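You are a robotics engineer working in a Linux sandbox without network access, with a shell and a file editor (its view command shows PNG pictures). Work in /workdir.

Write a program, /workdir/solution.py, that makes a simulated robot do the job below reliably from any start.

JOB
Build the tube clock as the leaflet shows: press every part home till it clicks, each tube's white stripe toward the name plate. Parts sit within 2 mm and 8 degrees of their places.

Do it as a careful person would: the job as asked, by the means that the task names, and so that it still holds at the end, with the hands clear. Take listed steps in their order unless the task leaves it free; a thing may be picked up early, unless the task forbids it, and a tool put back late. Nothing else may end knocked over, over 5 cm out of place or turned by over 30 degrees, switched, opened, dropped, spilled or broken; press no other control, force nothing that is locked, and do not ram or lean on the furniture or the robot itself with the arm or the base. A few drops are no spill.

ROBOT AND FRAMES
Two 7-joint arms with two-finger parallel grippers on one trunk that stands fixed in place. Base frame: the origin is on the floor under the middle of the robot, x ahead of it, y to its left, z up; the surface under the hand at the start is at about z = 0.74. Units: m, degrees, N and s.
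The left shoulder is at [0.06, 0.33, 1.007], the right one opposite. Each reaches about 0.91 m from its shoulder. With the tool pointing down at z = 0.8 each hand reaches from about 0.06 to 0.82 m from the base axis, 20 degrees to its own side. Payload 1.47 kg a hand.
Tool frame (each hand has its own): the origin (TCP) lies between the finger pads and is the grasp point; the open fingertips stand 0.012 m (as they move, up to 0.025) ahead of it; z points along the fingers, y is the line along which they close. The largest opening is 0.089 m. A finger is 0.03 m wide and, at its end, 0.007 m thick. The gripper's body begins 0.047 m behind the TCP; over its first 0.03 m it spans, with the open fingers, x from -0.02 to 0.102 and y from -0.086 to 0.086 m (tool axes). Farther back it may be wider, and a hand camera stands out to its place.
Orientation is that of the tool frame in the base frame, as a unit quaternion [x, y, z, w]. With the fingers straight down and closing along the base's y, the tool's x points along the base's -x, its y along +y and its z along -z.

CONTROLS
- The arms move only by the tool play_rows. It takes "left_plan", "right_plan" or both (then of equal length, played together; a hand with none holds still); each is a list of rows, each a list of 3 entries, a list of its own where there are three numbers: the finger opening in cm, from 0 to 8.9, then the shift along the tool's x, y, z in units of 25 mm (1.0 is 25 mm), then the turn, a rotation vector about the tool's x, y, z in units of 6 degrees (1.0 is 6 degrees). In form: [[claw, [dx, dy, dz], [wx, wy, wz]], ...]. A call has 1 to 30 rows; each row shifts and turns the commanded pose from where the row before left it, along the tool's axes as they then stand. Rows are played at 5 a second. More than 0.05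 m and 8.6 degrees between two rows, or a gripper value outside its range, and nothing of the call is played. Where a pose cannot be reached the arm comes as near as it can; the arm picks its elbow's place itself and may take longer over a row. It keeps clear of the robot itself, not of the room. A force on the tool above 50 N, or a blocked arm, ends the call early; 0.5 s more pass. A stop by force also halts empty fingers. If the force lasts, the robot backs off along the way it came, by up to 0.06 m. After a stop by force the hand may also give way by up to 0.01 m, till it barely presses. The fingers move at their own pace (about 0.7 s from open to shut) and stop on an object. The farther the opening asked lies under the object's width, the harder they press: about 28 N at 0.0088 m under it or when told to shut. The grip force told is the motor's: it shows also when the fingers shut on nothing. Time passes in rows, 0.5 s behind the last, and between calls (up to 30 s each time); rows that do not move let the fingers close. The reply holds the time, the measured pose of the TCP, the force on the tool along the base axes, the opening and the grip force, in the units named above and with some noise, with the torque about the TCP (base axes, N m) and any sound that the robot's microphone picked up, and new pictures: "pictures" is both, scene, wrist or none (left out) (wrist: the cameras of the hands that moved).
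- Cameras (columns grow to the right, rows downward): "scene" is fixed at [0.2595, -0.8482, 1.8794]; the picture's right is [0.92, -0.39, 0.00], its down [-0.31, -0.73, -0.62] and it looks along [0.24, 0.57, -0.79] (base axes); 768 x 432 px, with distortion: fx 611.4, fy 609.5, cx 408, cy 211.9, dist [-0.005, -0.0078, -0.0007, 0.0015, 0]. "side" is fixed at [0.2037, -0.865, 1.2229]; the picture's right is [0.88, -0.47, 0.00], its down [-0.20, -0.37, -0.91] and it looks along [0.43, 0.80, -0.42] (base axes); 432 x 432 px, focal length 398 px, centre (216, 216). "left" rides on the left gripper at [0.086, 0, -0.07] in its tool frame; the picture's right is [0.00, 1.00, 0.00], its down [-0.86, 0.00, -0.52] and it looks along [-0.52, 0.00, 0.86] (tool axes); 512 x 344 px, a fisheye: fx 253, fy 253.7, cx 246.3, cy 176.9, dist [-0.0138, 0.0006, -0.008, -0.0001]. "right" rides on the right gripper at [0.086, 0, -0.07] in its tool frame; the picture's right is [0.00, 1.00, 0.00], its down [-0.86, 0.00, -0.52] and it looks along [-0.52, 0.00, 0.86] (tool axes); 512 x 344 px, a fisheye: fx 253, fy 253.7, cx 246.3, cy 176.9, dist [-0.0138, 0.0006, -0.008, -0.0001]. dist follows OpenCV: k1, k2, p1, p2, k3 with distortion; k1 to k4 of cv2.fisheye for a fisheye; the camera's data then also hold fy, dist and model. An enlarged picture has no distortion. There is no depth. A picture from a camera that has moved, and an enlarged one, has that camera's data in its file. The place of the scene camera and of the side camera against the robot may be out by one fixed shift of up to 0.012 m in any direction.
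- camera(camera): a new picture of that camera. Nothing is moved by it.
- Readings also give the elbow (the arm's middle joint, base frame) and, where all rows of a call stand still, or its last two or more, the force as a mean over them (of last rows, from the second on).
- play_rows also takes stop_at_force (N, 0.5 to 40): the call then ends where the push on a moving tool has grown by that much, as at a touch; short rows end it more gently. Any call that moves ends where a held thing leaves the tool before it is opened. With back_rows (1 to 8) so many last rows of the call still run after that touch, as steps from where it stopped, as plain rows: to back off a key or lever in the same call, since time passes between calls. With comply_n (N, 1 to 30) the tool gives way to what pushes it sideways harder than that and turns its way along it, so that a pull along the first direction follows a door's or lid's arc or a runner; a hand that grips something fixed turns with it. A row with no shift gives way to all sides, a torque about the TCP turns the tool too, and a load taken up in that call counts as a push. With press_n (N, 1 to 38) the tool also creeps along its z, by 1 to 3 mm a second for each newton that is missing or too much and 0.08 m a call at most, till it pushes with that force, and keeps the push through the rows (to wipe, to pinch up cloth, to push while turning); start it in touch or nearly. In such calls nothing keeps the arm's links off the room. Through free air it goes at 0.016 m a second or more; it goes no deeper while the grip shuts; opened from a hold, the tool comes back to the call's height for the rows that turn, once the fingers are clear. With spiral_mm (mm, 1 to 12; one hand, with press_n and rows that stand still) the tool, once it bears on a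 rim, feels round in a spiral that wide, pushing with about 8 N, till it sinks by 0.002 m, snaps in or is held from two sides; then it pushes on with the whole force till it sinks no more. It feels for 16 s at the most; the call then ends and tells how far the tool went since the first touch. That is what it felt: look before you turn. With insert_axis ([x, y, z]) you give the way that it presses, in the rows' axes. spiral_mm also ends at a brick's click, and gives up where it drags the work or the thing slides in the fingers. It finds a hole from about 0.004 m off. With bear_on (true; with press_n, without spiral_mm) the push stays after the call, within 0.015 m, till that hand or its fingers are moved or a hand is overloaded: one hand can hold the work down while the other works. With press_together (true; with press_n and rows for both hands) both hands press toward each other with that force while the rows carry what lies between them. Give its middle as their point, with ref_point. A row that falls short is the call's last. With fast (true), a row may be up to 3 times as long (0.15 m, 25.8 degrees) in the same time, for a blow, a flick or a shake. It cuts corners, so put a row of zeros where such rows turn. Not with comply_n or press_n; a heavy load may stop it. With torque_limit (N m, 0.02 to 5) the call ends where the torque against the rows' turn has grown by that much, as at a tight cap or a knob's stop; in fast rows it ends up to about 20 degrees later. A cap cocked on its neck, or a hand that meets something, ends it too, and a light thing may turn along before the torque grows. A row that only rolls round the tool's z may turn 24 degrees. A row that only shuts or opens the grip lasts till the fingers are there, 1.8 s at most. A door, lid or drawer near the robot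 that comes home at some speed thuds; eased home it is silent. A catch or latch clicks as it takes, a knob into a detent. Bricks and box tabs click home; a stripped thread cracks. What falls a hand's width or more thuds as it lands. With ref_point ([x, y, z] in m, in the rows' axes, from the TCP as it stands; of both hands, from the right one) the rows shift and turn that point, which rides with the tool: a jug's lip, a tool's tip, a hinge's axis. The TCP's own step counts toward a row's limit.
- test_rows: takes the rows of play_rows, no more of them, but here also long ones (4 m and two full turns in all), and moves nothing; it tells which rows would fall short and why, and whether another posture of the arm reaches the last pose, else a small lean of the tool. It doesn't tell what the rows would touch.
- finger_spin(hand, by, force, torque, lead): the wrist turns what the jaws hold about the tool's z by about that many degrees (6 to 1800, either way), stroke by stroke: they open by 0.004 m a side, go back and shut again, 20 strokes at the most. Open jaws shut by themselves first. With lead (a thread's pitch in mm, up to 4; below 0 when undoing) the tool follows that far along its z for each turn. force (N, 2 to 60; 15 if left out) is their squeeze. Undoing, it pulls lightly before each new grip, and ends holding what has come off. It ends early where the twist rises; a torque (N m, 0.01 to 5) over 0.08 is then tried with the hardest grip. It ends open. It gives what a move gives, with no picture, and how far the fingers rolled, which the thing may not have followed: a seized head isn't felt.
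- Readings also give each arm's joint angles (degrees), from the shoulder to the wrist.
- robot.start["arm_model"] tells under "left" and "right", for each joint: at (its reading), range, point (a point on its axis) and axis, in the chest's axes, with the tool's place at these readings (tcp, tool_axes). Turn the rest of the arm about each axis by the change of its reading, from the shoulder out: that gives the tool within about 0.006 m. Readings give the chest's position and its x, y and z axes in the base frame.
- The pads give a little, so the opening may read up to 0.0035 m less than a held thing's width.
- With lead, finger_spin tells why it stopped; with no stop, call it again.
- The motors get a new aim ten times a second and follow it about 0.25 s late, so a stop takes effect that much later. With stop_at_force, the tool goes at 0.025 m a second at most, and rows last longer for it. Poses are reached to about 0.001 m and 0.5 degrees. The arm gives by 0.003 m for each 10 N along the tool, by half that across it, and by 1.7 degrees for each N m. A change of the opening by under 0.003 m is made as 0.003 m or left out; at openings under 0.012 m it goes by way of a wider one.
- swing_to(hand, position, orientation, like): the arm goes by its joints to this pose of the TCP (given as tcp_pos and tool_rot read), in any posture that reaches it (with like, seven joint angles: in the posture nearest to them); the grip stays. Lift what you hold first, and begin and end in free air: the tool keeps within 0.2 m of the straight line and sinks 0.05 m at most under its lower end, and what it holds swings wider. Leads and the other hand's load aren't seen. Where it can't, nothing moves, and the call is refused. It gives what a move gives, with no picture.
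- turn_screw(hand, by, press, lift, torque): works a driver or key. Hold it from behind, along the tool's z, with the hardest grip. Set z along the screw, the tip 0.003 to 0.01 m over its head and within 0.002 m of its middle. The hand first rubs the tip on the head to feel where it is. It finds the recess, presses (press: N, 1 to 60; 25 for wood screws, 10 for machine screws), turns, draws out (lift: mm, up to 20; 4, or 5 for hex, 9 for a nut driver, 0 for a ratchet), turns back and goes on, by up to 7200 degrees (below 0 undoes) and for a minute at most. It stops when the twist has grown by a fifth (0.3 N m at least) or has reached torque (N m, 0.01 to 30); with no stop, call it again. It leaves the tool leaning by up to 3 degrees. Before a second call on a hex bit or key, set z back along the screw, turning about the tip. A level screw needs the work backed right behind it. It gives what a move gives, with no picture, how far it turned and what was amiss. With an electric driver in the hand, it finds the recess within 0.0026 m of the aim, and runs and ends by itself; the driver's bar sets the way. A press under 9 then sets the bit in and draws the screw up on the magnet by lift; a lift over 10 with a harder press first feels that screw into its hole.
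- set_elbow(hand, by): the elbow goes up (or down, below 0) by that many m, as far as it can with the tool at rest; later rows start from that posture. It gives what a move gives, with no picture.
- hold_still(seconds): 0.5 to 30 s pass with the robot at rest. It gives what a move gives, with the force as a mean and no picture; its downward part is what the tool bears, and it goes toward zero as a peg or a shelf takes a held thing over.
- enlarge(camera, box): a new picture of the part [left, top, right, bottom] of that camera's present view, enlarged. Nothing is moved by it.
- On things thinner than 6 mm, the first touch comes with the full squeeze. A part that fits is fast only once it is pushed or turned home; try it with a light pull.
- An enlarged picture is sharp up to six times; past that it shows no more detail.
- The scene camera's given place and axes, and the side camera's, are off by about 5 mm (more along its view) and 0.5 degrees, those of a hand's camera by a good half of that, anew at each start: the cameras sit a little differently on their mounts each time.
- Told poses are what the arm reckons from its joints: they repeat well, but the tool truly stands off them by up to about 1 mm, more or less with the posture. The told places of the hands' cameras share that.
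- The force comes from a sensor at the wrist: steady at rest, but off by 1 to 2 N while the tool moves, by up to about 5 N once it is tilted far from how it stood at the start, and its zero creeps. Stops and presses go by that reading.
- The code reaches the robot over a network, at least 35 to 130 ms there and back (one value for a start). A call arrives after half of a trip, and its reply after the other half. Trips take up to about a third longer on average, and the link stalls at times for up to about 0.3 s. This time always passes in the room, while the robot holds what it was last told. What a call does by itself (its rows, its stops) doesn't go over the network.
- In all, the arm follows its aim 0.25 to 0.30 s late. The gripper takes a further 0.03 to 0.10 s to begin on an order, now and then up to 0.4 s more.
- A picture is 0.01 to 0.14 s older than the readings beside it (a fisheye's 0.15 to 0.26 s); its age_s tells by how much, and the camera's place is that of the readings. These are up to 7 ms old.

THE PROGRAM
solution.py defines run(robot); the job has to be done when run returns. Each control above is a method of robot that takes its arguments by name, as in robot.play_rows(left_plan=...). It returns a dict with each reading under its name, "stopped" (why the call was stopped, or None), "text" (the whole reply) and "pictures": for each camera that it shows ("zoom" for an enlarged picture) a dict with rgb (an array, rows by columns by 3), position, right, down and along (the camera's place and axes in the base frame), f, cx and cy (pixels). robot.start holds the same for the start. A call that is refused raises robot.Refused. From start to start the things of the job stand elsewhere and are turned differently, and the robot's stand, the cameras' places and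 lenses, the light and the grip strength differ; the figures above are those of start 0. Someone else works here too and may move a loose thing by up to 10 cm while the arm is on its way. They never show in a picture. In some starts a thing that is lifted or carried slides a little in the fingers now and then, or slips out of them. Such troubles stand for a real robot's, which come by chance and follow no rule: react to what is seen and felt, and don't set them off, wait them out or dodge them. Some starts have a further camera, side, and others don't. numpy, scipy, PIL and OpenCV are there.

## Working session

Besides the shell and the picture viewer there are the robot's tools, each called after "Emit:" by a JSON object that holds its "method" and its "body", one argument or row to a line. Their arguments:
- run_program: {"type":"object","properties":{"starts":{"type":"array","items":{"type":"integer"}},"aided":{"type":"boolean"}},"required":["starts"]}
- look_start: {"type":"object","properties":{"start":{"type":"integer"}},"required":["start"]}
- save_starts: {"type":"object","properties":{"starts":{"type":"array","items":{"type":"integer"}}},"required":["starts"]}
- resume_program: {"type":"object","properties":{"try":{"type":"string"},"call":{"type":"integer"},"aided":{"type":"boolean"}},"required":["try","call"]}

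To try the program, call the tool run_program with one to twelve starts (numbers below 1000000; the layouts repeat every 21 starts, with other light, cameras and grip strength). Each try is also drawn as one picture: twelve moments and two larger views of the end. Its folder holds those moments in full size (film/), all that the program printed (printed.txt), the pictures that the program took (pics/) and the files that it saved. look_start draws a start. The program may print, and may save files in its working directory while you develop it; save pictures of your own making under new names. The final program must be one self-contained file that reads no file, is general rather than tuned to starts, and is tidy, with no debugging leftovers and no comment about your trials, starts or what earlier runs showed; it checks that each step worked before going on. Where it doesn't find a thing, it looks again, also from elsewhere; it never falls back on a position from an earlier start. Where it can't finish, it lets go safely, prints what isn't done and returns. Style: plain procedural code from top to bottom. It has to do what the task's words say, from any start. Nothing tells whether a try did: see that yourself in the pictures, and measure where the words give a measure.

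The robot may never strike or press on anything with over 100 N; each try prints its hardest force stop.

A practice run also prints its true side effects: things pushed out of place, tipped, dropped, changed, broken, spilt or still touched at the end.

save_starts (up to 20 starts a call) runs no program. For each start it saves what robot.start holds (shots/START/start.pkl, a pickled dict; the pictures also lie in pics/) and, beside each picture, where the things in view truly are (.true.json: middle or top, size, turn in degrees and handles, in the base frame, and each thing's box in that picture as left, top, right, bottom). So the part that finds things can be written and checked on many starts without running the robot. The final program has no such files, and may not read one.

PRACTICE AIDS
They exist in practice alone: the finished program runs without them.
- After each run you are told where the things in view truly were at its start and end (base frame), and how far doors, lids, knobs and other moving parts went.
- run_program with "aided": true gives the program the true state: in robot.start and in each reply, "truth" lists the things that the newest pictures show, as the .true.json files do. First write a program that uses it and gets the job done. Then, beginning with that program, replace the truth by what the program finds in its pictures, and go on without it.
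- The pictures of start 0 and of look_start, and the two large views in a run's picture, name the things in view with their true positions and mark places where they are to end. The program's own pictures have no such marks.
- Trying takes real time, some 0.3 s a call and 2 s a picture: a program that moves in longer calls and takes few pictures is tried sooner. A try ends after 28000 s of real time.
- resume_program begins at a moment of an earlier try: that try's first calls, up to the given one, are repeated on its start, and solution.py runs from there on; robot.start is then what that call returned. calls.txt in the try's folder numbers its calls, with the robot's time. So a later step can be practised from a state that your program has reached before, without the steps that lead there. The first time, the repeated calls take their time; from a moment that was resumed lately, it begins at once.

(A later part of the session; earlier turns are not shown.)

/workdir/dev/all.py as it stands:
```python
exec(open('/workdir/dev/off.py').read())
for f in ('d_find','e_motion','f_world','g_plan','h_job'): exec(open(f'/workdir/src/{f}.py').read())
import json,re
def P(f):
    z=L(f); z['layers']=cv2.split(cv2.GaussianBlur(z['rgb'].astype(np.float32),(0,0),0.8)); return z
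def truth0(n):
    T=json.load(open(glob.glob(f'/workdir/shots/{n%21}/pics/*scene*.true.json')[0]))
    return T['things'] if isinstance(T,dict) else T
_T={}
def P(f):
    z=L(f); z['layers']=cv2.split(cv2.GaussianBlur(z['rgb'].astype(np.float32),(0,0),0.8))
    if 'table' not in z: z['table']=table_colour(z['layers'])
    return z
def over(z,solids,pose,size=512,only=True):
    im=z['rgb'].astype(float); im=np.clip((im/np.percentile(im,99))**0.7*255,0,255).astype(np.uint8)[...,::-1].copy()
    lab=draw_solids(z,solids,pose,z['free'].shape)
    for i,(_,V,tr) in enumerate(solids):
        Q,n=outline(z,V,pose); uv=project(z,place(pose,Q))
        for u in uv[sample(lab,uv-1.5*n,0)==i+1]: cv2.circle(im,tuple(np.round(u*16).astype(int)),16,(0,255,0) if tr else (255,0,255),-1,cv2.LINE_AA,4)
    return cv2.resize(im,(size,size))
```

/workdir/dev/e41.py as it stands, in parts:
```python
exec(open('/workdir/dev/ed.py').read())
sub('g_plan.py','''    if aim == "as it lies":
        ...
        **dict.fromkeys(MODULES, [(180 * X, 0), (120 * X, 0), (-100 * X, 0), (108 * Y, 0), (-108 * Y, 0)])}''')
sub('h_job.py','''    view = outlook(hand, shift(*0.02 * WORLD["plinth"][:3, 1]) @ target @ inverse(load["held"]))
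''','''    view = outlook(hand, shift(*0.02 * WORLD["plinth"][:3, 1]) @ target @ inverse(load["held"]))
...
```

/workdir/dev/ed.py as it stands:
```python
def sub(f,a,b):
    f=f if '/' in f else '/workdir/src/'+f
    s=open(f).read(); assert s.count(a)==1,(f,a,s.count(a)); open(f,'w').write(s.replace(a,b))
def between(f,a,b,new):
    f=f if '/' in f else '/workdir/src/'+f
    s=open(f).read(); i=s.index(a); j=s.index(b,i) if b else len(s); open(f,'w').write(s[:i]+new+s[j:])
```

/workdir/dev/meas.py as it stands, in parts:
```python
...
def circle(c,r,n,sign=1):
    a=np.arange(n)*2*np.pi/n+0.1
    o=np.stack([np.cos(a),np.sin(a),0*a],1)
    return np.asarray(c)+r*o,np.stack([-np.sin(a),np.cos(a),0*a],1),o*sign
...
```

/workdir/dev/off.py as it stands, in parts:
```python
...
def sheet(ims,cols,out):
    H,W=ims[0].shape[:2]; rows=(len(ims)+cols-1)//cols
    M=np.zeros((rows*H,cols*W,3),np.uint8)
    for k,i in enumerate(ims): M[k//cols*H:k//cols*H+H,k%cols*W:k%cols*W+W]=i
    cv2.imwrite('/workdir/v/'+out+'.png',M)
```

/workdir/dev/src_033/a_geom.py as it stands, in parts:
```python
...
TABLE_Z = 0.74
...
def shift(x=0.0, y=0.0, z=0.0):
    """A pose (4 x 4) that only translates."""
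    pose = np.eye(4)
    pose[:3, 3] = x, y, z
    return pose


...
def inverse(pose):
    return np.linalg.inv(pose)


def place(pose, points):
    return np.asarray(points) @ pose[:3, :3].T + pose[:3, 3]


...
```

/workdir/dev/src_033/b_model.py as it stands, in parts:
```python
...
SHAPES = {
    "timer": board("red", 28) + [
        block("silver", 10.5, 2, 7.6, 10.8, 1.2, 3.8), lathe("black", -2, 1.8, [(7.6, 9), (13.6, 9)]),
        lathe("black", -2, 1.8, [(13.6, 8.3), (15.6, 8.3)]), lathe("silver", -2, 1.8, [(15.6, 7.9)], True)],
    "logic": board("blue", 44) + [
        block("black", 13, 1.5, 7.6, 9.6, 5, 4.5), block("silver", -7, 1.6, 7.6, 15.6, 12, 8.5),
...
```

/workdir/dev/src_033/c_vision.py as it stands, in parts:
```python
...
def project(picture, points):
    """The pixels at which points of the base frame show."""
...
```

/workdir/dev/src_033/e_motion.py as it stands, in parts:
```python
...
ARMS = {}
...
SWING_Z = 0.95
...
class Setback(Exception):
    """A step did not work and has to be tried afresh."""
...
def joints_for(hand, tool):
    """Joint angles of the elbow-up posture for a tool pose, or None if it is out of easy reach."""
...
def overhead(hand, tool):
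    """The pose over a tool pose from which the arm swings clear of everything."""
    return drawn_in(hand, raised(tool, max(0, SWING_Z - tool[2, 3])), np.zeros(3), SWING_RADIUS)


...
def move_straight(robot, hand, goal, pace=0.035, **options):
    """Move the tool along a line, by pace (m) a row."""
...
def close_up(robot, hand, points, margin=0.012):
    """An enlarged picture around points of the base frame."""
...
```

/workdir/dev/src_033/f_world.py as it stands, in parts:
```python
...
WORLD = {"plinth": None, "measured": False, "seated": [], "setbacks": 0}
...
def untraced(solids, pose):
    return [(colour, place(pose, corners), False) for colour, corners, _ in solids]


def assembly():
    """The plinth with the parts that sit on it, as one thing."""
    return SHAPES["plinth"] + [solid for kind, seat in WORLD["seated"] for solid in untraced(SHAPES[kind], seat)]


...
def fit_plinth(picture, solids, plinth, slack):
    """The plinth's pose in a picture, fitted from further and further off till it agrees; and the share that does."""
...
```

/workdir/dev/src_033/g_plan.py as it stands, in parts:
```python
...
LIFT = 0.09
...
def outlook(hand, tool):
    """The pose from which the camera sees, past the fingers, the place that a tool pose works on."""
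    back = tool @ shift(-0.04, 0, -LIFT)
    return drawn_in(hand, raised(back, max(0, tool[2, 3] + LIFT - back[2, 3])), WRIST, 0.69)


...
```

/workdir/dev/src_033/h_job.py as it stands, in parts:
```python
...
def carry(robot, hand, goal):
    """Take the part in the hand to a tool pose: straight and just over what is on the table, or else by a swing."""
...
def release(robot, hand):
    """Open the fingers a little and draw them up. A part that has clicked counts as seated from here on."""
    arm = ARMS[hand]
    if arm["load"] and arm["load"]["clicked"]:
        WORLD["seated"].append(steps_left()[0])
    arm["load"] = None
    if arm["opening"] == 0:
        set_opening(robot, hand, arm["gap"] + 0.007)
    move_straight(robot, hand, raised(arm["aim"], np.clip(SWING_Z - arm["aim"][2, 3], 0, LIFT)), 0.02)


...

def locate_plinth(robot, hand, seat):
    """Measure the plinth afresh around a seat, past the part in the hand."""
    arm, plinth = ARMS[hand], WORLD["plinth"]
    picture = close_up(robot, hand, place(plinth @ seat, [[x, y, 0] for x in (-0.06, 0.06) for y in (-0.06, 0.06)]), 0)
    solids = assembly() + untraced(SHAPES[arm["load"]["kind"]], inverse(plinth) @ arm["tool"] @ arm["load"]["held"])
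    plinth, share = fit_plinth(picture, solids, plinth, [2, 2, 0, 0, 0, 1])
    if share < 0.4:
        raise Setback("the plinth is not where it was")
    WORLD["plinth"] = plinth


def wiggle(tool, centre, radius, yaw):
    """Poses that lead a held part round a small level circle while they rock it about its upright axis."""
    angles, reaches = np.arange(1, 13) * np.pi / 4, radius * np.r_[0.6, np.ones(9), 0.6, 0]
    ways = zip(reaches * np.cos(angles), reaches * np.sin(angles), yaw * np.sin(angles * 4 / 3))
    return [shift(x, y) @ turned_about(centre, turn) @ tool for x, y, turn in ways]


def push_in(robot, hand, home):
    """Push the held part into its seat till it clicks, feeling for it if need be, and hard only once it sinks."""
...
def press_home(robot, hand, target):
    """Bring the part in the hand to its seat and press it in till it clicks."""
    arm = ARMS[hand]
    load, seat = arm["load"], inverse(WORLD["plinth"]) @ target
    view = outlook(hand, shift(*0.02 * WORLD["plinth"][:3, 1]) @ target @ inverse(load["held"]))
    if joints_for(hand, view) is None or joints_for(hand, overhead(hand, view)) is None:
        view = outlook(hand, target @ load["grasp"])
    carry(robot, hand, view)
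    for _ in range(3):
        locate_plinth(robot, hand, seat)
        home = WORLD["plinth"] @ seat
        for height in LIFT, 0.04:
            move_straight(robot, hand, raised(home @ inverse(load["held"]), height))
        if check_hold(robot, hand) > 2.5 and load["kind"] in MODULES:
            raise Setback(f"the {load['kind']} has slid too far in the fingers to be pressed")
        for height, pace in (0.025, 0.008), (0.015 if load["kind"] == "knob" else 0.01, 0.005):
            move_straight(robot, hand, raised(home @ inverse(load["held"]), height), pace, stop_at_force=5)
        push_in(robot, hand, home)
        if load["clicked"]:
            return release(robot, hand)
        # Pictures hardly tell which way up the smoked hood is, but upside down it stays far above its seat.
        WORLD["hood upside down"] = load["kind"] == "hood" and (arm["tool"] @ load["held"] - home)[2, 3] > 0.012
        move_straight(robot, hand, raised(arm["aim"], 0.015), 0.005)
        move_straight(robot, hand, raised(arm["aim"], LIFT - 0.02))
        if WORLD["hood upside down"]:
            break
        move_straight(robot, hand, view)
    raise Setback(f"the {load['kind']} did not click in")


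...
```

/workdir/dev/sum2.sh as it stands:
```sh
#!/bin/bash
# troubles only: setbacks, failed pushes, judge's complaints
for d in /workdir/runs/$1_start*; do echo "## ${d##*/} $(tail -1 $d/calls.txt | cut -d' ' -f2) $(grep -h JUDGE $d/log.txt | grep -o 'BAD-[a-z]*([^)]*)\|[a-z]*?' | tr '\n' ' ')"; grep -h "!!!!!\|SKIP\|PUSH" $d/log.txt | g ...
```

```bash
cd /workdir; cat > dev/e42.py <<'EOF'
exec(open('/workdir/dev/ed.py').read())
between('h_job.py','def locate_plinth','def wiggle','''def locate_plinth(robot, hand, seat):
    """Carry the part in the hand near its seat and measure the plinth past it, from elsewhere if it hides too much."""
    arm, plinth = ARMS[hand], WORLD["plinth"]
    kind, held = arm["load"]["kind"], arm["load"]["held"]
    for along, behind in (0, 0.02), (-0.05, 0.02), (0.05, 0.02), (0, 0):
        view = outlook(hand, plinth @ shift(along, behind) @ seat @ inverse(held))
        if any(joints_for(hand, pose) is None for pose in (view, overhead(hand, view))):
            continue
        carry(robot, hand, view)
        picture = close_up(robot, hand, place(plinth @ seat, list(product((-0.06, 0.06), (-0.06, 0.06), [0]))), 0)
        solids = assembly() + untraced(SHAPES[kind], inverse(plinth) @ arm["tool"] @ held)
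        fitted, share = fit_plinth(picture, solids, plinth, [2, 2, 0, 0, 0, 1])
        if share >= 0.4:
            WORLD["plinth"] = fitted
            return
    raise Setback("the plinth is not where it was")


''')
between('h_job.py','    view = outlook(hand, shift(*0.02 * WORLD','    for _ in range(3):\n        locate_plinth','')
sub('h_job.py','''            break
        move_straight(robot, hand, view)
''','''            break
''')
sub('h_job.py','''    """Open the fingers a little and draw them up. A part that has clicked counts as seated from here on."""''','''    """Open the fingers a little and draw them up. A part that has clicked counts as seated from here on."""''')
EOF
python3 dev/e42.py; sed -n '/^def press_home/,/^def install/p' src/h_job.py; sed -n '/^def release/,/^def set_down/p' src/h_job.py
```

```text
def press_home(robot, hand, target):
    """Bring the part in the hand to its seat and press it in till it clicks."""
    arm = ARMS[hand]
    load, seat = arm["load"], inverse(WORLD["plinth"]) @ target
    for _ in range(3):
        locate_plinth(robot, hand, seat)
        home = WORLD["plinth"] @ seat
        for height in LIFT, 0.04:
            move_straight(robot, hand, raised(home @ inverse(load["held"]), height))
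        if check_hold(robot, hand) > 2.5 and load["kind"] in MODULES:
            raise Setback(f"the {load['kind']} has slid too far in the fingers to be pressed")
        for height, pace in (0.025, 0.008), (0.015 if load["kind"] == "knob" else 0.01, 0.005):
            move_straight(robot, hand, raised(home @ inverse(load["held"]), height), pace, stop_at_force=5)
        push_in(robot, hand, home)
        if load["clicked"]:
            return release(robot, hand)
        # Pictures hardly tell which way up the smoked hood is, but upside down it stays far above its seat.
        WORLD["hood upside down"] = load["kind"] == "hood" and (arm["tool"] @ load["held"] - home)[2, 3] > 0.012
        move_straight(robot, hand, raised(arm["aim"], 0.015), 0.005)
        move_straight(robot, hand, raised(arm["aim"], LIFT - 0.02))
        if WORLD["hood upside down"]:
            break
    raise Setback(f"the {load['kind']} did not click in")


def install(robot, kind, seat):
def release(robot, hand):
    """Open the fingers a little and draw them up. A part that has clicked counts as seated from here on."""
    arm = ARMS[hand]
    if arm["load"] and arm["load"]["clicked"]:
        WORLD["seated"].append(steps_left()[0])
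    arm["load"] = None
    if arm["opening"] == 0:
        set_opening(robot, hand, arm["gap"] + 0.007)
    move_straight(robot, hand, raised(arm["aim"], np.clip(SWING_Z - arm["aim"][2, 3], 0, LIFT)), 0.02)


def set_down(robot, hand, target):
```

```bash
cd /workdir; python3 - <<'EOF'
exec(open('/workdir/dev/ed.py').read())
sub('h_job.py','np.clip(SWING_Z - arm["aim"][2, 3], 0, LIFT)','np.clip(TABLE_Z + 0.16 - arm["aim"][2, 3], 0, LIFT)')
EOF
dev/build.sh log judge; awk 'length>120{print FILENAME": "FNR}' src/*.py; rm -rf runs/02[0-7]_*; du -sh runs
```

```text
1665 solution.py
11G	runs
```

Emit:
{"method": "run_program", "body": {
  "starts": [92,113,105,106,107,108,109,110,111,112,114,115],
  "aided": true
}}

```text
start 92: the program ran to its end; ended at 1090 s after 688 calls; force stops 0; side effects: none; picture: runs/035_start92/film.png
truly, at the start (base frame, m): clock plinth middle [0.624, 0.019, 0.76], turned -90.0 degrees; logic module middle [0.742, 0.296, 0.748], turned 32.0 degrees; timer module middle [0.662, 0.523, 0.748], turned -53.0 degrees; power module middle [0.443, 0.027, 0.75], turned 141.0 degrees; buzzer module middle [0.525, 0.372, 0.749], turned -140.0 degrees; smoked hood middle [0.533, -0.379, 0.753], turned -146.0 degrees; brass knob middle [0.537, 0.217, 0.748], turned 169.0 degrees; brass knob middle [0.722, 0.137, 0.748], turned -81.0 degrees; dot lamp middle [0.702, 0.179, 0.762], turned 28.0 degrees; dot lamp middle [0.427, -0.226, 0.762], turned -144.0 degrees; glow tube middle [0.747, -0.073, 0.771], turned 115.0 degrees; glow tube middle [0.596, 0.213, 0.771], turned -150.0 degrees; glow tube middle [0.744, 0.418, 0.771], turned -78.0 degrees; glow tube middle [0.844, -0.254, 0.771], turned 124.0 degrees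; glow tube middle [0.503, -0.102, 0.771], turned 101.0 degrees; glow tube middle [0.621, -0.17, 0.771], turned 3.0 degrees
truly, at the end (base frame, m): clock plinth middle [0.623, 0.019, 0.76], turned -90.0 degrees; logic module middle [0.649, 0.074, 0.772], turned -90.0 degrees; timer module middle [0.649, 0.029, 0.772], turned -89.0 degrees; power module middle [0.649, -0.011, 0.773], turned -90.0 degrees; buzzer module middle [0.649, -0.047, 0.772], turned -90.0 degrees; smoked hood middle [0.649, 0.019, 0.777], turned 90.0 degrees; brass knob middle [0.649, -0.089, 0.777], turned 76.0 degrees; brass knob middle [0.648, 0.127, 0.777], turned 31.0 degrees; dot lamp middle [0.596, 0.062, 0.786], turned -58.0 degrees; dot lamp middle [0.596, -0.024, 0.786], turned 112.0 degrees; glow tube middle [0.595, 0.12, 0.795], turned -90.0 degrees; glow tube middle [0.596, 0.034, 0.795], turned -89.0 degrees; glow tube middle [0.596, 0.004, 0.795], turned -90.0 degrees; glow tube middle [0.596, -0.082, 0.795], turned -90.0 degrees; glow tube middle [0.596, -0.052, 0.795], turned -90.0 degrees; glow tube middle [0.596, 0.09, 0.795], turned -90.0 degrees
The clock is built.

start 113: the program ran to its end; ended at 1109 s after 672 calls; force stops 0; side effects: none; picture: runs/035_start113/film.png
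truly, at the start (base frame, m): clock plinth middle [0.624, 0.019, 0.76], turned -90.0 degrees; logic module middle [0.742, 0.296, 0.748], turned 32.0 degrees; timer module middle [0.661, 0.523, 0.748], turned -53.0 degrees; power module middle [0.443, 0.027, 0.75], turned 141.0 degrees; buzzer module middle [0.525, 0.372, 0.749], turned -140.0 degrees; smoked hood middle [0.534, -0.379, 0.753], turned -146.0 degrees; brass knob middle [0.537, 0.217, 0.748], turned 169.0 degrees; brass knob middle [0.722, 0.137, 0.748], turned -81.0 degrees; dot lamp middle [0.702, 0.179, 0.762], turned 28.0 degrees; dot lamp middle [0.427, -0.226, 0.762], turned -144.0 degrees; glow tube middle [0.747, -0.072, 0.771], turned 115.0 degrees; glow tube middle [0.595, 0.213, 0.771], turned -150.0 degrees; glow tube middle [0.744, 0.418, 0.771], turned -78.0 degrees; glow tube middle [0.844, -0.254, 0.771], turned 124.0 degrees; glow tube middle [0.503, -0.102, 0.771], turned 101.0 degrees; glow tube middle [0.621, -0.17, 0.771], turned 3.0 degrees
truly, at the end (base frame, m): clock plinth middle [0.624, 0.02, 0.76], turned -89.0 degrees; logic module middle [0.649, 0.074, 0.772], turned -89.0 degrees; timer module middle [0.65, 0.03, 0.772], turned -89.0 degrees; power module middle [0.65, -0.01, 0.773], turned -89.0 degrees; buzzer module middle [0.65, -0.046, 0.772], turned -89.0 degrees; smoked hood middle [0.65, 0.02, 0.777], turned 91.0 degrees; brass knob middle [0.651, -0.088, 0.777], turned 87.0 degrees; brass knob middle [0.649, 0.128, 0.777], turned 33.0 degrees; dot lamp middle [0.596, 0.062, 0.786], turned -22.0 degrees; dot lamp middle [0.597, -0.024, 0.786], turned -92.0 degrees; glow tube middle [0.597, 0.034, 0.795], turned -89.0 degrees; glow tube middle [0.596,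 0.12, 0.795], turned -89.0 degrees; glow tube middle [0.596, 0.09, 0.795], turned -90.0 degrees; glow tube middle [0.597, -0.052, 0.795], turned -89.0 degrees; glow tube middle [0.598, -0.082, 0.795], turned -89.0 degrees; glow tube middle [0.597, 0.004, 0.795], turned -89.0 degrees
The clock is built.

start 105: the program ran to its end; ended at 997 s after 607 calls; force stops 0; side effects: none; picture: runs/035_start105/film.png
truly, at the start (base frame, m): clock plinth middle [0.509, -0.105, 0.76], turned 171.0 degrees; logic module middle [0.586, 0.33, 0.748], turned 147.0 degrees; timer module middle [0.495, 0.333, 0.748], turned -121.0 degrees; power module middle [0.576, 0.217, 0.75], turned 42.0 degrees; buzzer module middle [0.646, 0.057, 0.749], turned -125.0 degrees; smoked hood middle [0.537, -0.404, 0.753], turned 123.0 degrees; brass knob middle [0.805, 0.215, 0.748], turned 93.0 degrees; brass knob middle [0.577, 0.026, 0.748], turned -66.0 degrees; dot lamp middle [0.751, 0.018, 0.762], turned 46.0 degrees; dot lamp middle [0.695, -0.495, 0.762], turned 112.0 degrees; glow tube middle [0.747, 0.193, 0.771], turned 167.0 degrees; glow tube middle [0.6, 0.157, 0.771], turned 21.0 degrees; glow tube middle [0.724, -0.157, 0.771], turned 3.0 degrees; glow tube middle [0.777, -0.327, 0.771], turned -5.0 degrees; glow tube middle [0.748, -0.27, 0.771], turned -137.0 degrees; glow tube middle [0.602, -0.228, 0.771], turned 122.0 degrees
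truly, at the end (base frame, m): clock plinth middle [0.508, -0.105, 0.76], turned 172.0 degrees; logic module middle [0.557, -0.139, 0.772], turned 172.0 degrees; timer module middle [0.514, -0.133, 0.772], turned 171.0 degrees; power module middle [0.474, -0.127, 0.773], turned 172.0 degrees; buzzer module middle [0.438, -0.122, 0.772], turned 171.0 degrees; smoked hood middle [0.504, -0.131, 0.777], turned 172.0 degrees; brass knob middle [0.397, -0.116, 0.777], turned -73.0 degrees; brass knob middle [0.611, -0.147, 0.777], turned 84.0 degrees; dot lamp middle [0.469, -0.072, 0.786], turned 150.0 degrees; dot lamp middle [0.554, -0.085, 0.786], turned -73.0 degrees; glow tube middle [0.611, -0.093, 0.795], turned 171.0 degrees; glow tube middle [0.582, -0.089, 0.795], turned 172.0 degrees; glow tube middle [0.526, -0.081, 0.795], turned 172.0 degrees; glow tube middle [0.411, -0.064, 0.795], turned 171.0 degrees; glow tube middle [0.497, -0.077, 0.795], turned 171.0 degrees; glow tube middle [0.441, -0.068, 0.795], turned 172.0 degrees
The clock is built.

start 106: the program ran to its end; ended at 993 s after 633 calls; force stops 0; side effects: none; picture: runs/035_start106/film.png
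truly, at the start (base frame, m): clock plinth middle [0.589, 0.07, 0.76], turned -90.0 degrees; logic module middle [0.433, 0.082, 0.748], turned -71.0 degrees; timer module middle [0.733, 0.32, 0.748], turned 169.0 degrees; power module middle [0.457, 0.366, 0.75], turned -165.0 degrees; buzzer module middle [0.714, 0.003, 0.749], turned -158.0 degrees; smoked hood middle [0.441, -0.257, 0.753], turned 139.0 degrees; brass knob middle [0.556, -0.101, 0.748], turned 19.0 degrees; brass knob middle [0.693, 0.152, 0.748], turned -120.0 degrees; dot lamp middle [0.59, 0.362, 0.762], turned -50.0 degrees; dot lamp middle [0.716, 0.045, 0.762], turned -144.0 degrees; glow tube middle [0.519, 0.54, 0.771], turned -16.0 degrees; glow tube middle [0.595, 0.458, 0.771], turned -106.0 degrees; glow tube middle [0.513, 0.607, 0.771], turned 57.0 degrees; glow tube middle [0.69, -0.071, 0.771], turned 138.0 degrees; glow tube middle [0.577, -0.255, 0.771], turned 72.0 degrees; glow tube middle [0.456, 0.007, 0.771], turned 159.0 degrees
truly, at the end (base frame, m): clock plinth middle [0.588, 0.07, 0.76], turned -90.0 degrees; logic module middle [0.614, 0.124, 0.772], turned -90.0 degrees; timer module middle [0.614, 0.08, 0.772], turned -89.0 degrees; power module middle [0.614, 0.04, 0.773], turned -90.0 degrees; buzzer module middle [0.614, 0.004, 0.773], turned -90.0 degrees; smoked hood middle [0.614, 0.07, 0.777], turned 90.0 degrees; brass knob middle [0.614, -0.038, 0.777], turned 10.0 degrees; brass knob middle [0.613, 0.178, 0.777], turned 157.0 degrees; dot lamp middle [0.561, 0.027, 0.786], turned 161.0 degrees; dot lamp middle [0.561, 0.113, 0.786], turned 52.0 degrees; glow tube middle [0.561, -0.001, 0.795], turned -90.0 degrees; glow tube middle [0.561, 0.141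, 0.795], turned -90.0 degrees; glow tube middle [0.561, -0.031, 0.795], turned -93.0 degrees; glow tube middle [0.561, 0.085, 0.795], turned -90.0 degrees; glow tube middle [0.561, 0.055, 0.795], turned -89.0 degrees; glow tube middle [0.56, 0.171, 0.795], turned -92.0 degrees
The clock is built.

start 107: the program ran to its end; ended at 1183 s after 751 calls; force stops 0; side effects: none; picture: runs/035_start107/film.png
truly, at the start (base frame, m): clock plinth middle [0.589, 0.02, 0.76], turned -90.0 degrees; logic module middle [0.74, 0.01, 0.748], turned -53.0 degrees; timer module middle [0.698, 0.17, 0.748], turned -158.0 degrees; power module middle [0.791, 0.119, 0.75], turned -92.0 degrees; buzzer module middle [0.748, 0.231, 0.749], turned -156.0 degrees; smoked hood middle [0.485, -0.424, 0.753], turned -164.0 degrees; brass knob middle [0.617, 0.222, 0.748], turned 59.0 degrees; brass knob middle [0.747, 0.159, 0.748], turned 86.0 degrees; dot lamp middle [0.453, 0.217, 0.762], turned -75.0 degrees; dot lamp middle [0.698, -0.081, 0.762], turned 13.0 degrees; glow tube middle [0.635, 0.43, 0.771], turned 142.0 degrees; glow tube middle [0.715, 0.097, 0.771], turned -167.0 degrees; glow tube middle [0.473, -0.015, 0.771], turned -140.0 degrees; glow tube middle [0.76, -0.263, 0.771], turned -102.0 degrees; glow tube middle [0.741, -0.142, 0.771], turned -52.0 degrees; glow tube middle [0.579, -0.18, 0.771], turned 101.0 degrees
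truly, at the end (base frame, m): clock plinth middle [0.589, 0.02, 0.76], turned -90.0 degrees; logic module middle [0.614, 0.074, 0.772], turned -90.0 degrees; timer module middle [0.614, 0.03, 0.772], turned -90.0 degrees; power module middle [0.615, -0.01, 0.773], turned -90.0 degrees; buzzer module middle [0.615, -0.046, 0.772], turned -91.0 degrees; smoked hood middle [0.615, 0.02, 0.777], turned 90.0 degrees; brass knob middle [0.615, -0.088, 0.777], turned 123.0 degrees; brass knob middle [0.614, 0.128, 0.777], turned 151.0 degrees; dot lamp middle [0.562, -0.023, 0.786], turned -163.0 degrees; dot lamp middle [0.561, 0.063, 0.786], turned -65.0 degrees; glow tube middle [0.561, 0.121, 0.795], turned -91.0 degrees; glow tube middle [0.561, 0.091, 0.795], turned -91.0 degrees; glow tube middle [0.562, 0.035, 0.795], turned -90.0 degrees; glow tube middle [0.562, -0.081, 0.795], turned -90.0 degrees; glow tube middle [0.562, -0.051, 0.795], turned -88.0 degrees; glow tube middle [0.562, 0.005, 0.795], turned -90.0 degrees
Setback: the fingers did not get the logic
The clock is built.

start 108: the program ran to its end; ended at 942 s after 613 calls; force stops 0; side effects: none; picture: runs/035_start108/film.png
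truly, at the start (base frame, m): clock plinth middle [0.464, 0.061, 0.76], turned -125.0 degrees; logic module middle [0.623, 0.422, 0.748], turned 106.0 degrees; timer module middle [0.474, 0.383, 0.748], turned 118.0 degrees; power module middle [0.443, 0.269, 0.75], turned -169.0 degrees; buzzer module middle [0.488, 0.329, 0.749], turned -84.0 degrees; smoked hood middle [0.505, -0.244, 0.753], turned 151.0 degrees; brass knob middle [0.801, 0.314, 0.748], turned -5.0 degrees; brass knob middle [0.663, -0.11, 0.748], turned 58.0 degrees; dot lamp middle [0.722, -0.016, 0.762], turned 143.0 degrees; dot lamp middle [0.6, -0.338, 0.762], turned -160.0 degrees; glow tube middle [0.673, 0.144, 0.771], turned -161.0 degrees; glow tube middle [0.735, 0.295, 0.771], turned -27.0 degrees; glow tube middle [0.59, 0.287, 0.771], turned -48.0 degrees; glow tube middle [0.65, 0.03, 0.771], turned 125.0 degrees; glow tube middle [0.656, -0.025, 0.771], turned 108.0 degrees; glow tube middle [0.77, -0.254, 0.771], turned 24.0 degrees
truly, at the end (base frame, m): clock plinth middle [0.464, 0.061, 0.76], turned -125.0 degrees; logic module middle [0.516, 0.09, 0.772], turned -125.0 degrees; timer module middle [0.491, 0.054, 0.772], turned -125.0 degrees; power module middle [0.468, 0.021, 0.773], turned -125.0 degrees; buzzer module middle [0.447, -0.008, 0.772], turned -125.0 degrees; smoked hood middle [0.485, 0.046, 0.777], turned 55.0 degrees; brass knob middle [0.423, -0.042, 0.777], turned -123.0 degrees; brass knob middle [0.547, 0.135, 0.777], turned 61.0 degrees; dot lamp middle [0.466, 0.112, 0.786], turned -124.0 degrees; dot lamp middle [0.417, 0.041, 0.786], turned 77.0 degrees; glow tube middle [0.433, 0.064, 0.795], turned -125.0 degrees; glow tube middle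 [0.499, 0.159, 0.795], turned -124.0 degrees; glow tube middle [0.384, -0.006, 0.795], turned -123.0 degrees; glow tube middle [0.45, 0.089, 0.795], turned -125.0 degrees; glow tube middle [0.482, 0.135, 0.795], turned -125.0 degrees; glow tube middle [0.401, 0.018, 0.795], turned -126.0 degrees
The clock is built.

start 109: the program ran to its end; ended at 1253 s after 751 calls; force stops 0; side effects: none; picture: runs/035_start109/film.png
truly, at the start (base frame, m): clock plinth middle [0.586, -0.039, 0.76], turned -88.0 degrees; logic module middle [0.792, 0.238, 0.748], turned -89.0 degrees; timer module middle [0.579, 0.181, 0.748], turned -141.0 degrees; power module middle [0.688, -0.025, 0.75], turned 130.0 degrees; buzzer module middle [0.438, 0.154, 0.749], turned -39.0 degrees; smoked hood middle [0.555, -0.412, 0.753], turned -97.0 degrees; brass knob middle [0.716, -0.146, 0.748], turned -140.0 degrees; brass knob middle [0.443, 0.045, 0.748], turned -39.0 degrees; dot lamp middle [0.716, 0.054, 0.762], turned -85.0 degrees; dot lamp middle [0.674, -0.092, 0.762], turned 72.0 degrees; glow tube middle [0.506, 0.309, 0.771], turned 10.0 degrees; glow tube middle [0.454, 0.343, 0.771], turned 65.0 degrees; glow tube middle [0.615, 0.25, 0.771], turned -151.0 degrees; glow tube middle [0.739, 0.012, 0.771], turned 32.0 degrees; glow tube middle [0.516, -0.213, 0.771], turned -110.0 degrees; glow tube middle [0.447, -0.101, 0.771], turned 106.0 degrees
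truly, at the end (base frame, m): clock plinth middle [0.586, -0.04, 0.76], turned -88.0 degrees; logic module middle [0.609, 0.015, 0.772], turned -88.0 degrees; timer module middle [0.611, -0.029, 0.772], turned -88.0 degrees; power module middle [0.613, -0.069, 0.773], turned -87.0 degrees; buzzer module middle [0.614, -0.105, 0.772], turned -87.0 degrees; smoked hood middle [0.612, -0.039, 0.777], turned 92.0 degrees; brass knob middle [0.607, 0.069, 0.777], turned -134.0 degrees; brass knob middle [0.616, -0.147, 0.777], turned -75.0 degrees; dot lamp middle [0.56, -0.084, 0.786], turned -150.0 degrees; dot lamp middle [0.557, 0.002, 0.786], turned -125.0 degrees; glow tube middle [0.561, -0.112, 0.795], turned -88.0 degrees; glow tube middle [0.559, -0.056, 0.795], turned -87.0 degrees; glow tube middle [0.563, -0.142, 0.795], turned -88.0 degrees; glow tube middle [0.556, 0.03, 0.795], turned -88.0 degrees; glow tube middle [0.558, -0.026, 0.795], turned -88.0 degrees; glow tube middle [0.555, 0.06, 0.795], turned -87.0 degrees
Setback: the knob slipped
The clock is built.

start 110: the program ran to its end; ended at 1035 s after 657 calls; force stops 0; side effects: none; picture: runs/035_start110/film.png
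truly, at the start (base frame, m): clock plinth middle [0.496, 0.044, 0.76], turned -170.0 degrees; logic module middle [0.547, 0.269, 0.748], turned -43.0 degrees; timer module middle [0.531, 0.355, 0.748], turned 49.0 degrees; power module middle [0.593, 0.198, 0.75], turned -80.0 degrees; buzzer module middle [0.768, 0.322, 0.749], turned 102.0 degrees; smoked hood middle [0.483, -0.315, 0.753], turned -120.0 degrees; brass knob middle [0.764, 0.188, 0.748], turned -55.0 degrees; brass knob middle [0.666, 0.162, 0.748], turned -160.0 degrees; dot lamp middle [0.668, 0.062, 0.762], turned -58.0 degrees; dot lamp middle [0.796, -0.338, 0.762], turned 123.0 degrees; glow tube middle [0.723, 0.068, 0.771], turned 124.0 degrees; glow tube middle [0.425, 0.222, 0.771], turned -137.0 degrees; glow tube middle [0.764, 0.271, 0.771], turned 21.0 degrees; glow tube middle [0.392, -0.126, 0.771], turned 142.0 degrees; glow tube middle [0.737, -0.175, 0.771], turned -168.0 degrees; glow tube middle [0.625, -0.121, 0.771], turned -111.0 degrees
truly, at the end (base frame, m): clock plinth middle [0.495, 0.043, 0.76], turned -170.0 degrees; logic module middle [0.553, 0.027, 0.772], turned -170.0 degrees; timer module middle [0.51, 0.02, 0.772], turned -171.0 degrees; power module middle [0.47, 0.013, 0.773], turned -170.0 degrees; buzzer module middle [0.435, 0.006, 0.772], turned -170.0 degrees; smoked hood middle [0.5, 0.018, 0.777], turned 10.0 degrees; brass knob middle [0.393, -0.001, 0.777], turned 176.0 degrees; brass knob middle [0.606, 0.036, 0.777], turned 154.0 degrees; dot lamp middle [0.533, 0.077, 0.786], turned 137.0 degrees; dot lamp middle [0.448, 0.063, 0.786], turned -135.0 degrees; glow tube middle [0.476, 0.067, 0.795], turned -170.0 degrees; glow tube middle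 [0.561, 0.082, 0.795], turned -169.0 degrees; glow tube middle [0.506, 0.073, 0.795], turned -170.0 degrees; glow tube middle [0.59, 0.087, 0.795], turned -168.0 degrees; glow tube middle [0.421, 0.058, 0.795], turned -170.0 degrees; glow tube middle [0.391, 0.053, 0.795], turned -170.0 degrees
The clock is built.

start 111: the program ran to its end; ended at 1114 s after 679 calls; force stops 0; side effects: none; picture: runs/035_start111/film.png
truly, at the start (base frame, m): clock plinth middle [0.547, 0.084, 0.76], turned -81.0 degrees; logic module middle [0.714, 0.057, 0.748], turned 57.0 degrees; timer module middle [0.41, 0.168, 0.748], turned -139.0 degrees; power module middle [0.632, 0.551, 0.75], turned 4.0 degrees; buzzer module middle [0.519, 0.315, 0.749], turned -142.0 degrees; smoked hood middle [0.517, -0.201, 0.753], turned -152.0 degrees; brass knob middle [0.708, -0.005, 0.748], turned 97.0 degrees; brass knob middle [0.807, -0.226, 0.748], turned -85.0 degrees; dot lamp middle [0.41, 0.285, 0.762], turned -70.0 degrees; dot lamp middle [0.679, 0.137, 0.762], turned -170.0 degrees; glow tube middle [0.805, 0.329, 0.771], turned -59.0 degrees; glow tube middle [0.629, 0.481, 0.771], turned 1.0 degrees; glow tube middle [0.756, 0.225, 0.771], turned 104.0 degrees; glow tube middle [0.485, -0.095, 0.771], turned -92.0 degrees; glow tube middle [0.763, -0.199, 0.771], turned 44.0 degrees; glow tube middle [0.682, -0.075, 0.771], turned 76.0 degrees
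truly, at the end (base frame, m): clock plinth middle [0.546, 0.084, 0.76], turned -81.0 degrees; logic module middle [0.563, 0.141, 0.772], turned -81.0 degrees; timer module middle [0.57, 0.098, 0.772], turned -81.0 degrees; power module middle [0.576, 0.059, 0.773], turned -81.0 degrees; buzzer module middle [0.582, 0.023, 0.772], turned -80.0 degrees; smoked hood middle [0.571, 0.088, 0.777], turned 99.0 degrees; brass knob middle [0.554, 0.195, 0.777], turned -123.0 degrees; brass knob middle [0.589, -0.019, 0.777], turned -136.0 degrees; dot lamp middle [0.512, 0.122, 0.786], turned -136.0 degrees; dot lamp middle [0.526, 0.037, 0.786], turned 109.0 degrees; glow tube middle [0.53, 0.01, 0.795], turned -81.0 degrees; glow tube middle [0.517, 0.094, 0.795], turned -81.0 degrees; glow tube middle [0.522, 0.065, 0.795], turned -80.0 degrees; glow tube middle [0.535, -0.02, 0.795], turned -82.0 degrees; glow tube middle [0.508, 0.15, 0.795], turned -78.0 degrees; glow tube middle [0.503, 0.179, 0.795], turned -79.0 degrees
The clock is built.

start 112: the program ran to its end; ended at 1240 s after 775 calls; force stops 0; side effects: none; picture: runs/035_start112/film.png
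truly, at the start (base frame, m): clock plinth middle [0.46, -0.014, 0.76], turned 15.0 degrees; logic module middle [0.462, 0.22, 0.748], turned 63.0 degrees; timer module middle [0.783, 0.263, 0.748], turned -90.0 degrees; power module middle [0.43, -0.14, 0.75], turned 141.0 degrees; buzzer module middle [0.607, 0.33, 0.749], turned 46.0 degrees; smoked hood middle [0.708, -0.528, 0.753], turned -16.0 degrees; brass knob middle [0.791, 0.124, 0.748], turned 94.0 degrees; brass knob middle [0.762, 0.043, 0.748], turned 110.0 degrees; dot lamp middle [0.47, 0.287, 0.762], turned -165.0 degrees; dot lamp middle [0.675, -0.215, 0.762], turned 52.0 degrees; glow tube middle [0.525, 0.164, 0.771], turned -65.0 degrees; glow tube middle [0.691, -0.018, 0.771], turned 61.0 degrees; glow tube middle [0.779, 0.347, 0.771], turned 65.0 degrees; glow tube middle [0.475, -0.236, 0.771], turned 94.0 degrees; glow tube middle [0.597, -0.166, 0.771], turned 32.0 degrees; glow tube middle [0.554, -0.413, 0.771], turned 13.0 degrees
truly, at the end (base frame, m): clock plinth middle [0.459, -0.013, 0.76], turned 15.0 degrees; logic module middle [0.4, -0.003, 0.772], turned 15.0 degrees; timer module middle [0.443, 0.009, 0.772], turned 16.0 degrees; power module middle [0.481, 0.02, 0.773], turned 15.0 degrees; buzzer module middle [0.516, 0.029, 0.772], turned 16.0 degrees; smoked hood middle [0.452, 0.012, 0.777], turned -165.0 degrees; brass knob middle [0.348, -0.017, 0.777], turned -52.0 degrees; brass knob middle [0.557, 0.04, 0.777], turned 119.0 degrees; dot lamp middle [0.425, -0.051, 0.786], turned 135.0 degrees; dot lamp middle [0.508, -0.028, 0.786], turned 60.0 degrees; glow tube middle [0.564, -0.013, 0.795], turned 18.0 degrees; glow tube middle [0.369, -0.066, 0.795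], turned 13.0 degrees; glow tube middle [0.481, -0.035, 0.795], turned 16.0 degrees; glow tube middle [0.535, -0.021, 0.795], turned 15.0 degrees; glow tube middle [0.452, -0.043, 0.795], turned 15.0 degrees; glow tube middle [0.398, -0.058, 0.795], turned 15.0 degrees
Setback: the fingers did not get the logic
The clock is built.

start 114: the program ran to its end; ended at 1050 s after 647 calls; force stops 0; side effects: none; picture: runs/035_start114/film.png
truly, at the start (base frame, m): clock plinth middle [0.517, 0.03, 0.76], turned 157.0 degrees; logic module middle [0.64, 0.455, 0.748], turned -3.0 degrees; timer module middle [0.714, 0.514, 0.748], turned -159.0 degrees; power module middle [0.506, 0.176, 0.75], turned 13.0 degrees; buzzer module middle [0.579, 0.472, 0.749], turned 11.0 degrees; smoked hood middle [0.456, -0.188, 0.753], turned 1.0 degrees; brass knob middle [0.695, 0.134, 0.748], turned -56.0 degrees; brass knob middle [0.794, -0.243, 0.748], turned -126.0 degrees; dot lamp middle [0.674, 0.238, 0.762], turned 21.0 degrees; dot lamp middle [0.727, -0.001, 0.762], turned -179.0 degrees; glow tube middle [0.55, 0.559, 0.771], turned -175.0 degrees; glow tube middle [0.626, 0.34, 0.771], turned 102.0 degrees; glow tube middle [0.609, 0.213, 0.771], turned 48.0 degrees; glow tube middle [0.77, -0.036, 0.771], turned 164.0 degrees; glow tube middle [0.569, -0.113, 0.771], turned 127.0 degrees; glow tube middle [0.654, -0.242, 0.771], turned 10.0 degrees
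truly, at the end (base frame, m): clock plinth middle [0.516, 0.029, 0.76], turned 158.0 degrees; logic module middle [0.556, -0.015, 0.772], turned 158.0 degrees; timer module middle [0.515, 0.001, 0.772], turned 158.0 degrees; power module middle [0.478, 0.016, 0.773], turned 158.0 degrees; buzzer module middle [0.445, 0.03, 0.772], turned 158.0 degrees; smoked hood middle [0.506, 0.005, 0.777], turned 158.0 degrees; brass knob middle [0.606, -0.036, 0.777], turned -68.0 degrees; brass knob middle [0.406, 0.046, 0.777], turned 2.0 degrees; dot lamp middle [0.486, 0.07, 0.786], turned -166.0 degrees; dot lamp middle [0.566, 0.038, 0.786], turned -165.0 degrees; glow tube middle [0.46, 0.081, 0.795], turned 158.0 degrees; glow tube middle [0.592, 0.027, 0.795], turned 158.0 degrees; glow tube middle [0.54, 0.048, 0.795], turned 157.0 degrees; glow tube middle [0.432, 0.092, 0.795], turned 157.0 degrees; glow tube middle [0.619, 0.016, 0.795], turned 158.0 degrees; glow tube middle [0.512, 0.06, 0.795], turned 158.0 degrees
The clock is built.

start 115: the program ran to its end; ended at 1145 s after 738 calls; force stops 0; side effects: none; picture: runs/035_start115/film.png
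truly, at the start (base frame, m): clock plinth middle [0.47, -0.061, 0.76], turned -170.0 degrees; logic module middle [0.598, 0.084, 0.748], turned 1.0 degrees; timer module middle [0.738, 0.11, 0.748], turned -50.0 degrees; power module middle [0.451, 0.123, 0.75], turned -110.0 degrees; buzzer module middle [0.614, 0.382, 0.749], turned -139.0 degrees; smoked hood middle [0.438, -0.35, 0.753], turned -84.0 degrees; brass knob middle [0.842, 0.152, 0.748], turned 149.0 degrees; brass knob middle [0.579, -0.182, 0.748], turned -44.0 degrees; dot lamp middle [0.744, 0.181, 0.762], turned 60.0 degrees; dot lamp middle [0.515, -0.308, 0.762], turned 38.0 degrees; glow tube middle [0.691, 0.028, 0.771], turned 15.0 degrees; glow tube middle [0.49, 0.327, 0.771], turned -40.0 degrees; glow tube middle [0.618, 0.151, 0.771], turned 76.0 degrees; glow tube middle [0.653, -0.071, 0.771], turned 87.0 degrees; glow tube middle [0.588, -0.396, 0.771], turned -126.0 degrees; glow tube middle [0.52, -0.269, 0.771], turned 26.0 degrees
truly, at the end (base frame, m): clock plinth middle [0.469, -0.061, 0.76], turned -171.0 degrees; logic module middle [0.527, -0.078, 0.772], turned -171.0 degrees; timer module middle [0.483, -0.085, 0.772], turned -170.0 degrees; power module middle [0.444, -0.091, 0.773], turned -171.0 degrees; buzzer module middle [0.408, -0.097, 0.772], turned -171.0 degrees; smoked hood middle [0.473, -0.087, 0.777], turned 9.0 degrees; brass knob middle [0.367, -0.104, 0.777], turned -40.0 degrees; brass knob middle [0.58, -0.069, 0.777], turned -134.0 degrees; dot lamp middle [0.507, -0.027, 0.786], turned 134.0 degrees; dot lamp middle [0.422, -0.041, 0.786], turned 95.0 degrees; glow tube middle [0.535, -0.023, 0.795], turned -171.0 degrees; glow tube middle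 [0.365, -0.051, 0.795], turned -170.0 degrees; glow tube middle [0.395, -0.046, 0.795], turned -170.0 degrees; glow tube middle [0.565, -0.018, 0.795], turned -170.0 degrees; glow tube middle [0.48, -0.032, 0.795], turned -171.0 degrees; glow tube middle [0.45, -0.037, 0.795], turned -171.0 degrees
Setback: the lamp did not click in
The clock is built.
```

```bash
cd /workdir; dev/sum2.sh 035; t=$(grep "did not click" runs/035_start115/log.txt | awk '{print int($1)}'); awk -v t=$t '$1>t-130 && $1<t+130' runs/035_start115/log.txt | grep -v "search" | cut -c1-210; ls runs/035_start92 runs/035_start113 | grep hood
```

```text
## 035_start105 997.4 
## 035_start106 992.5 
## 035_start107 1183.0 
 231.4 !!!!! Setback('the fingers did not get the logic')
## 035_start108 942.2 
## 035_start109 1252.8 
 515.7 !!!!! Setback('the knob slipped')
## 035_start110 1034.7 
 213.2 PUSH logic l 8:7.5 16:7.5 w16:7.4 w16:7.3 2:7.5
## 035_start111 1114.3 
## 035_start112 1239.6 
 236.0 !!!!! Setback('the fingers did not get the logic')
 554.7 PUSH power r 8:6.2 16:6.0 w16:5.7 w16:5.4 2:5.2
## 035_start113 1108.7 
## 035_start114 1050.3 
## 035_start115 1145.2 
 602.6 PUSH lamp r 8:8.3 w9:8.3 w9:8.2 2:8.4
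 624.6 PUSH lamp r 8:6.0 w9:6.0 w9:5.9 2:6.0
 646.9 PUSH lamp r 8:9.0 w9:9.1 w9:9.0 2:8.8
 649.2 !!!!! Setback('the lamp did not click in')
## 035_start92 1090.5 
 159.8 PUSH timer l 8:5.8 16:5.6 w16:5.5 w16:5.3 2:5.7
 519.8   match 0.83 #55 [744.13 180.94 740.  ] yaw -13 tilt 0
 519.8   fit 0.95 #55 [-0.25 -0.72  0.   -0.    0.   -0.  ] 
 519.8   fit 0.95 #55 [-0.25 -0.72  0.   -0.    0.   -0.  ] 
 528.0   picked gap 10.8 [-0.45 -0.    0.19]
 535.5   fit 1.00 #57 [ 0.13 -1.87  0.   -0.    0.   -0.2 ] 
 538.7   hold lamp #58 0.90 [ 0.4 -0.1  0.4 -0.3  0.4  0.1]
 547.5   PUSH lamp l  8:0.7(0.4,0.4) 20:-0.7(0.8,0.5)snap 2:-0.7(0.8,0.6)
 550.3 ===== lamp 0.043000000000000003
 559.7   ident 1.29 #59 [ 514.89 -307.97  740.  ] yaw -3 tilt 0
 559.7  PLAN lamp right slant 5 w11 seat grasp [-1.92 -7.17 35.47] 2.2s
 569.3   match 0.96 #60 [ 514.89 -307.97  740.  ] yaw 7 tilt 0
 569.3   fit 0.98 #60 [ 0.07 -0.14 -0.   -0.   -0.    0.  ] 
 569.3   fit 0.98 #60 [ 0.07 -0.14 -0.   -0.   -0.    0.  ] 
 577.5   picked gap 10.8 [-0.12  0.   -0.56]
 586.6   fit 1.00 #62 [ 0.05  0.05 -0.    0.    0.    0.36] 
 589.6   SLIDE lamp #63 0.36 [ 0.4 -0.4  2.4 -1.2  5.2 -0.2]
 602.6   PUSH lamp r  8:8.3(0.1,0.2) w9:8.3(0.1,0.1) w9:8.2(0.0,-0.0) 2:8.4(1.4,0.4)
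 608.4   fit 0.99 #64 [ 0.12 -0.12  0.   -0.   -0.    0.02] 
 611.3   SLIDE lamp #65 0.54 [-1.1 -1.5  8.6 -0.2 16.4 -0.5]
 624.6   PUSH lamp r  8:6.0(-1.8,0.7) w9:6.0(-1.9,0.7) w9:5.9(-2.0,0.6) 2:6.0(-0.7,1.9)
 630.6   fit 0.99 #66 [-0.12  0.   -0.    0.    0.    0.01] 
 634.0   SLIDE lamp #67 0.43 [-0.4 -1.4  3.2  0.2  5.4 -0.4]
 646.9   PUSH lamp r  8:9.0(-0.9,-0.5) w9:9.1(-0.9,-0.5) w9:9.0(-1.0,-0.6) 2:8.8(0.7,0.6)
 649.2 !!!!! Setback('the lamp did not click in')
 662.0   SLIDE lamp #68 0.61 [ 0.1  0.1  2.2 -0.4  4.5 -0. ]
 665.9   stop stopped in row 6 (right hand): the force on the tool changed by as much as  None z 0.7746 gap 0.0108 [-0.4, -0.5, 0.6]
 704.4 ===== lamp 0.043000000000000003
 726.6   ident 1.22 #77 [ 511.93 -308.58  745.45] yaw -108 tilt 90
 733.7   ident 1.19 #78 [ 511.26 -308.43  745.45] yaw -107 tilt 90
 733.7  PLAN lamp right slant 55 w11 seat grasp [23.    0.   33.16] 0.3s
 745.7   match 1.25 #79 [ 511.26 -308.43  745.45] yaw -107 tilt 90
 745.7   fit 0.93 #79 [-0.    0.37  0.41  0.33  0.    0.  ] 
 745.7   fit 0.93 #79 [-0.    0.37  0.41  0.33  0.    0.  ] 
 754.5   picked gap 10.8 [ 0.42 -0.   -0.55]
 767.3   fit 1.00 #81 [-0.24  0.49  0.    0.   -0.   -0.11] 
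 770.2   hold lamp #82 0.40 [ 0.  -0.2  0.3 -0.1 -0.  -0. ]
035_examin_hood.pkl
036_pick_hood.pkl
037_grip_hood.pkl
038_locate_hood.pkl
039_check__hood.pkl
037_examin_hood.pkl
038_pick_hood.pkl
039_grip_hood.pkl
040_locate_hood.pkl
041_locate_hood.pkl
042_check__hood.pkl
```

```bash
cd /workdir; cat > dev/q2.py <<'EOF'
exec(open('/workdir/dev/all.py').read())
d='/workdir/runs/035_start115'
ims=[]
z0=P(glob.glob(d+'/063_*')[0]); load=z0['load']
for n in (61,63,65,67,68,60):
    z=P(glob.glob(d+'/%03d_*'%n)[0])
    im=over(z,SHAPES['lamp'],z['tool']@load['taken']) if n!=60 else over(z,[],np.eye(4))
    if n==61:
        im=over(z,[],np.eye(4),z['rgb'].shape[0])
        for u in project(z,place(z['tool']@load['pinch'],load['marks'])): cv2.circle(im,tuple(np.round(u).astype(int)),1,(0,0,255),-1)
        im=cv2.resize(im,(512,512))
    ims.append(im)
sheet(ims,3,'a')
EOF
python3 dev/q2.py
```

```text
(no output)
```

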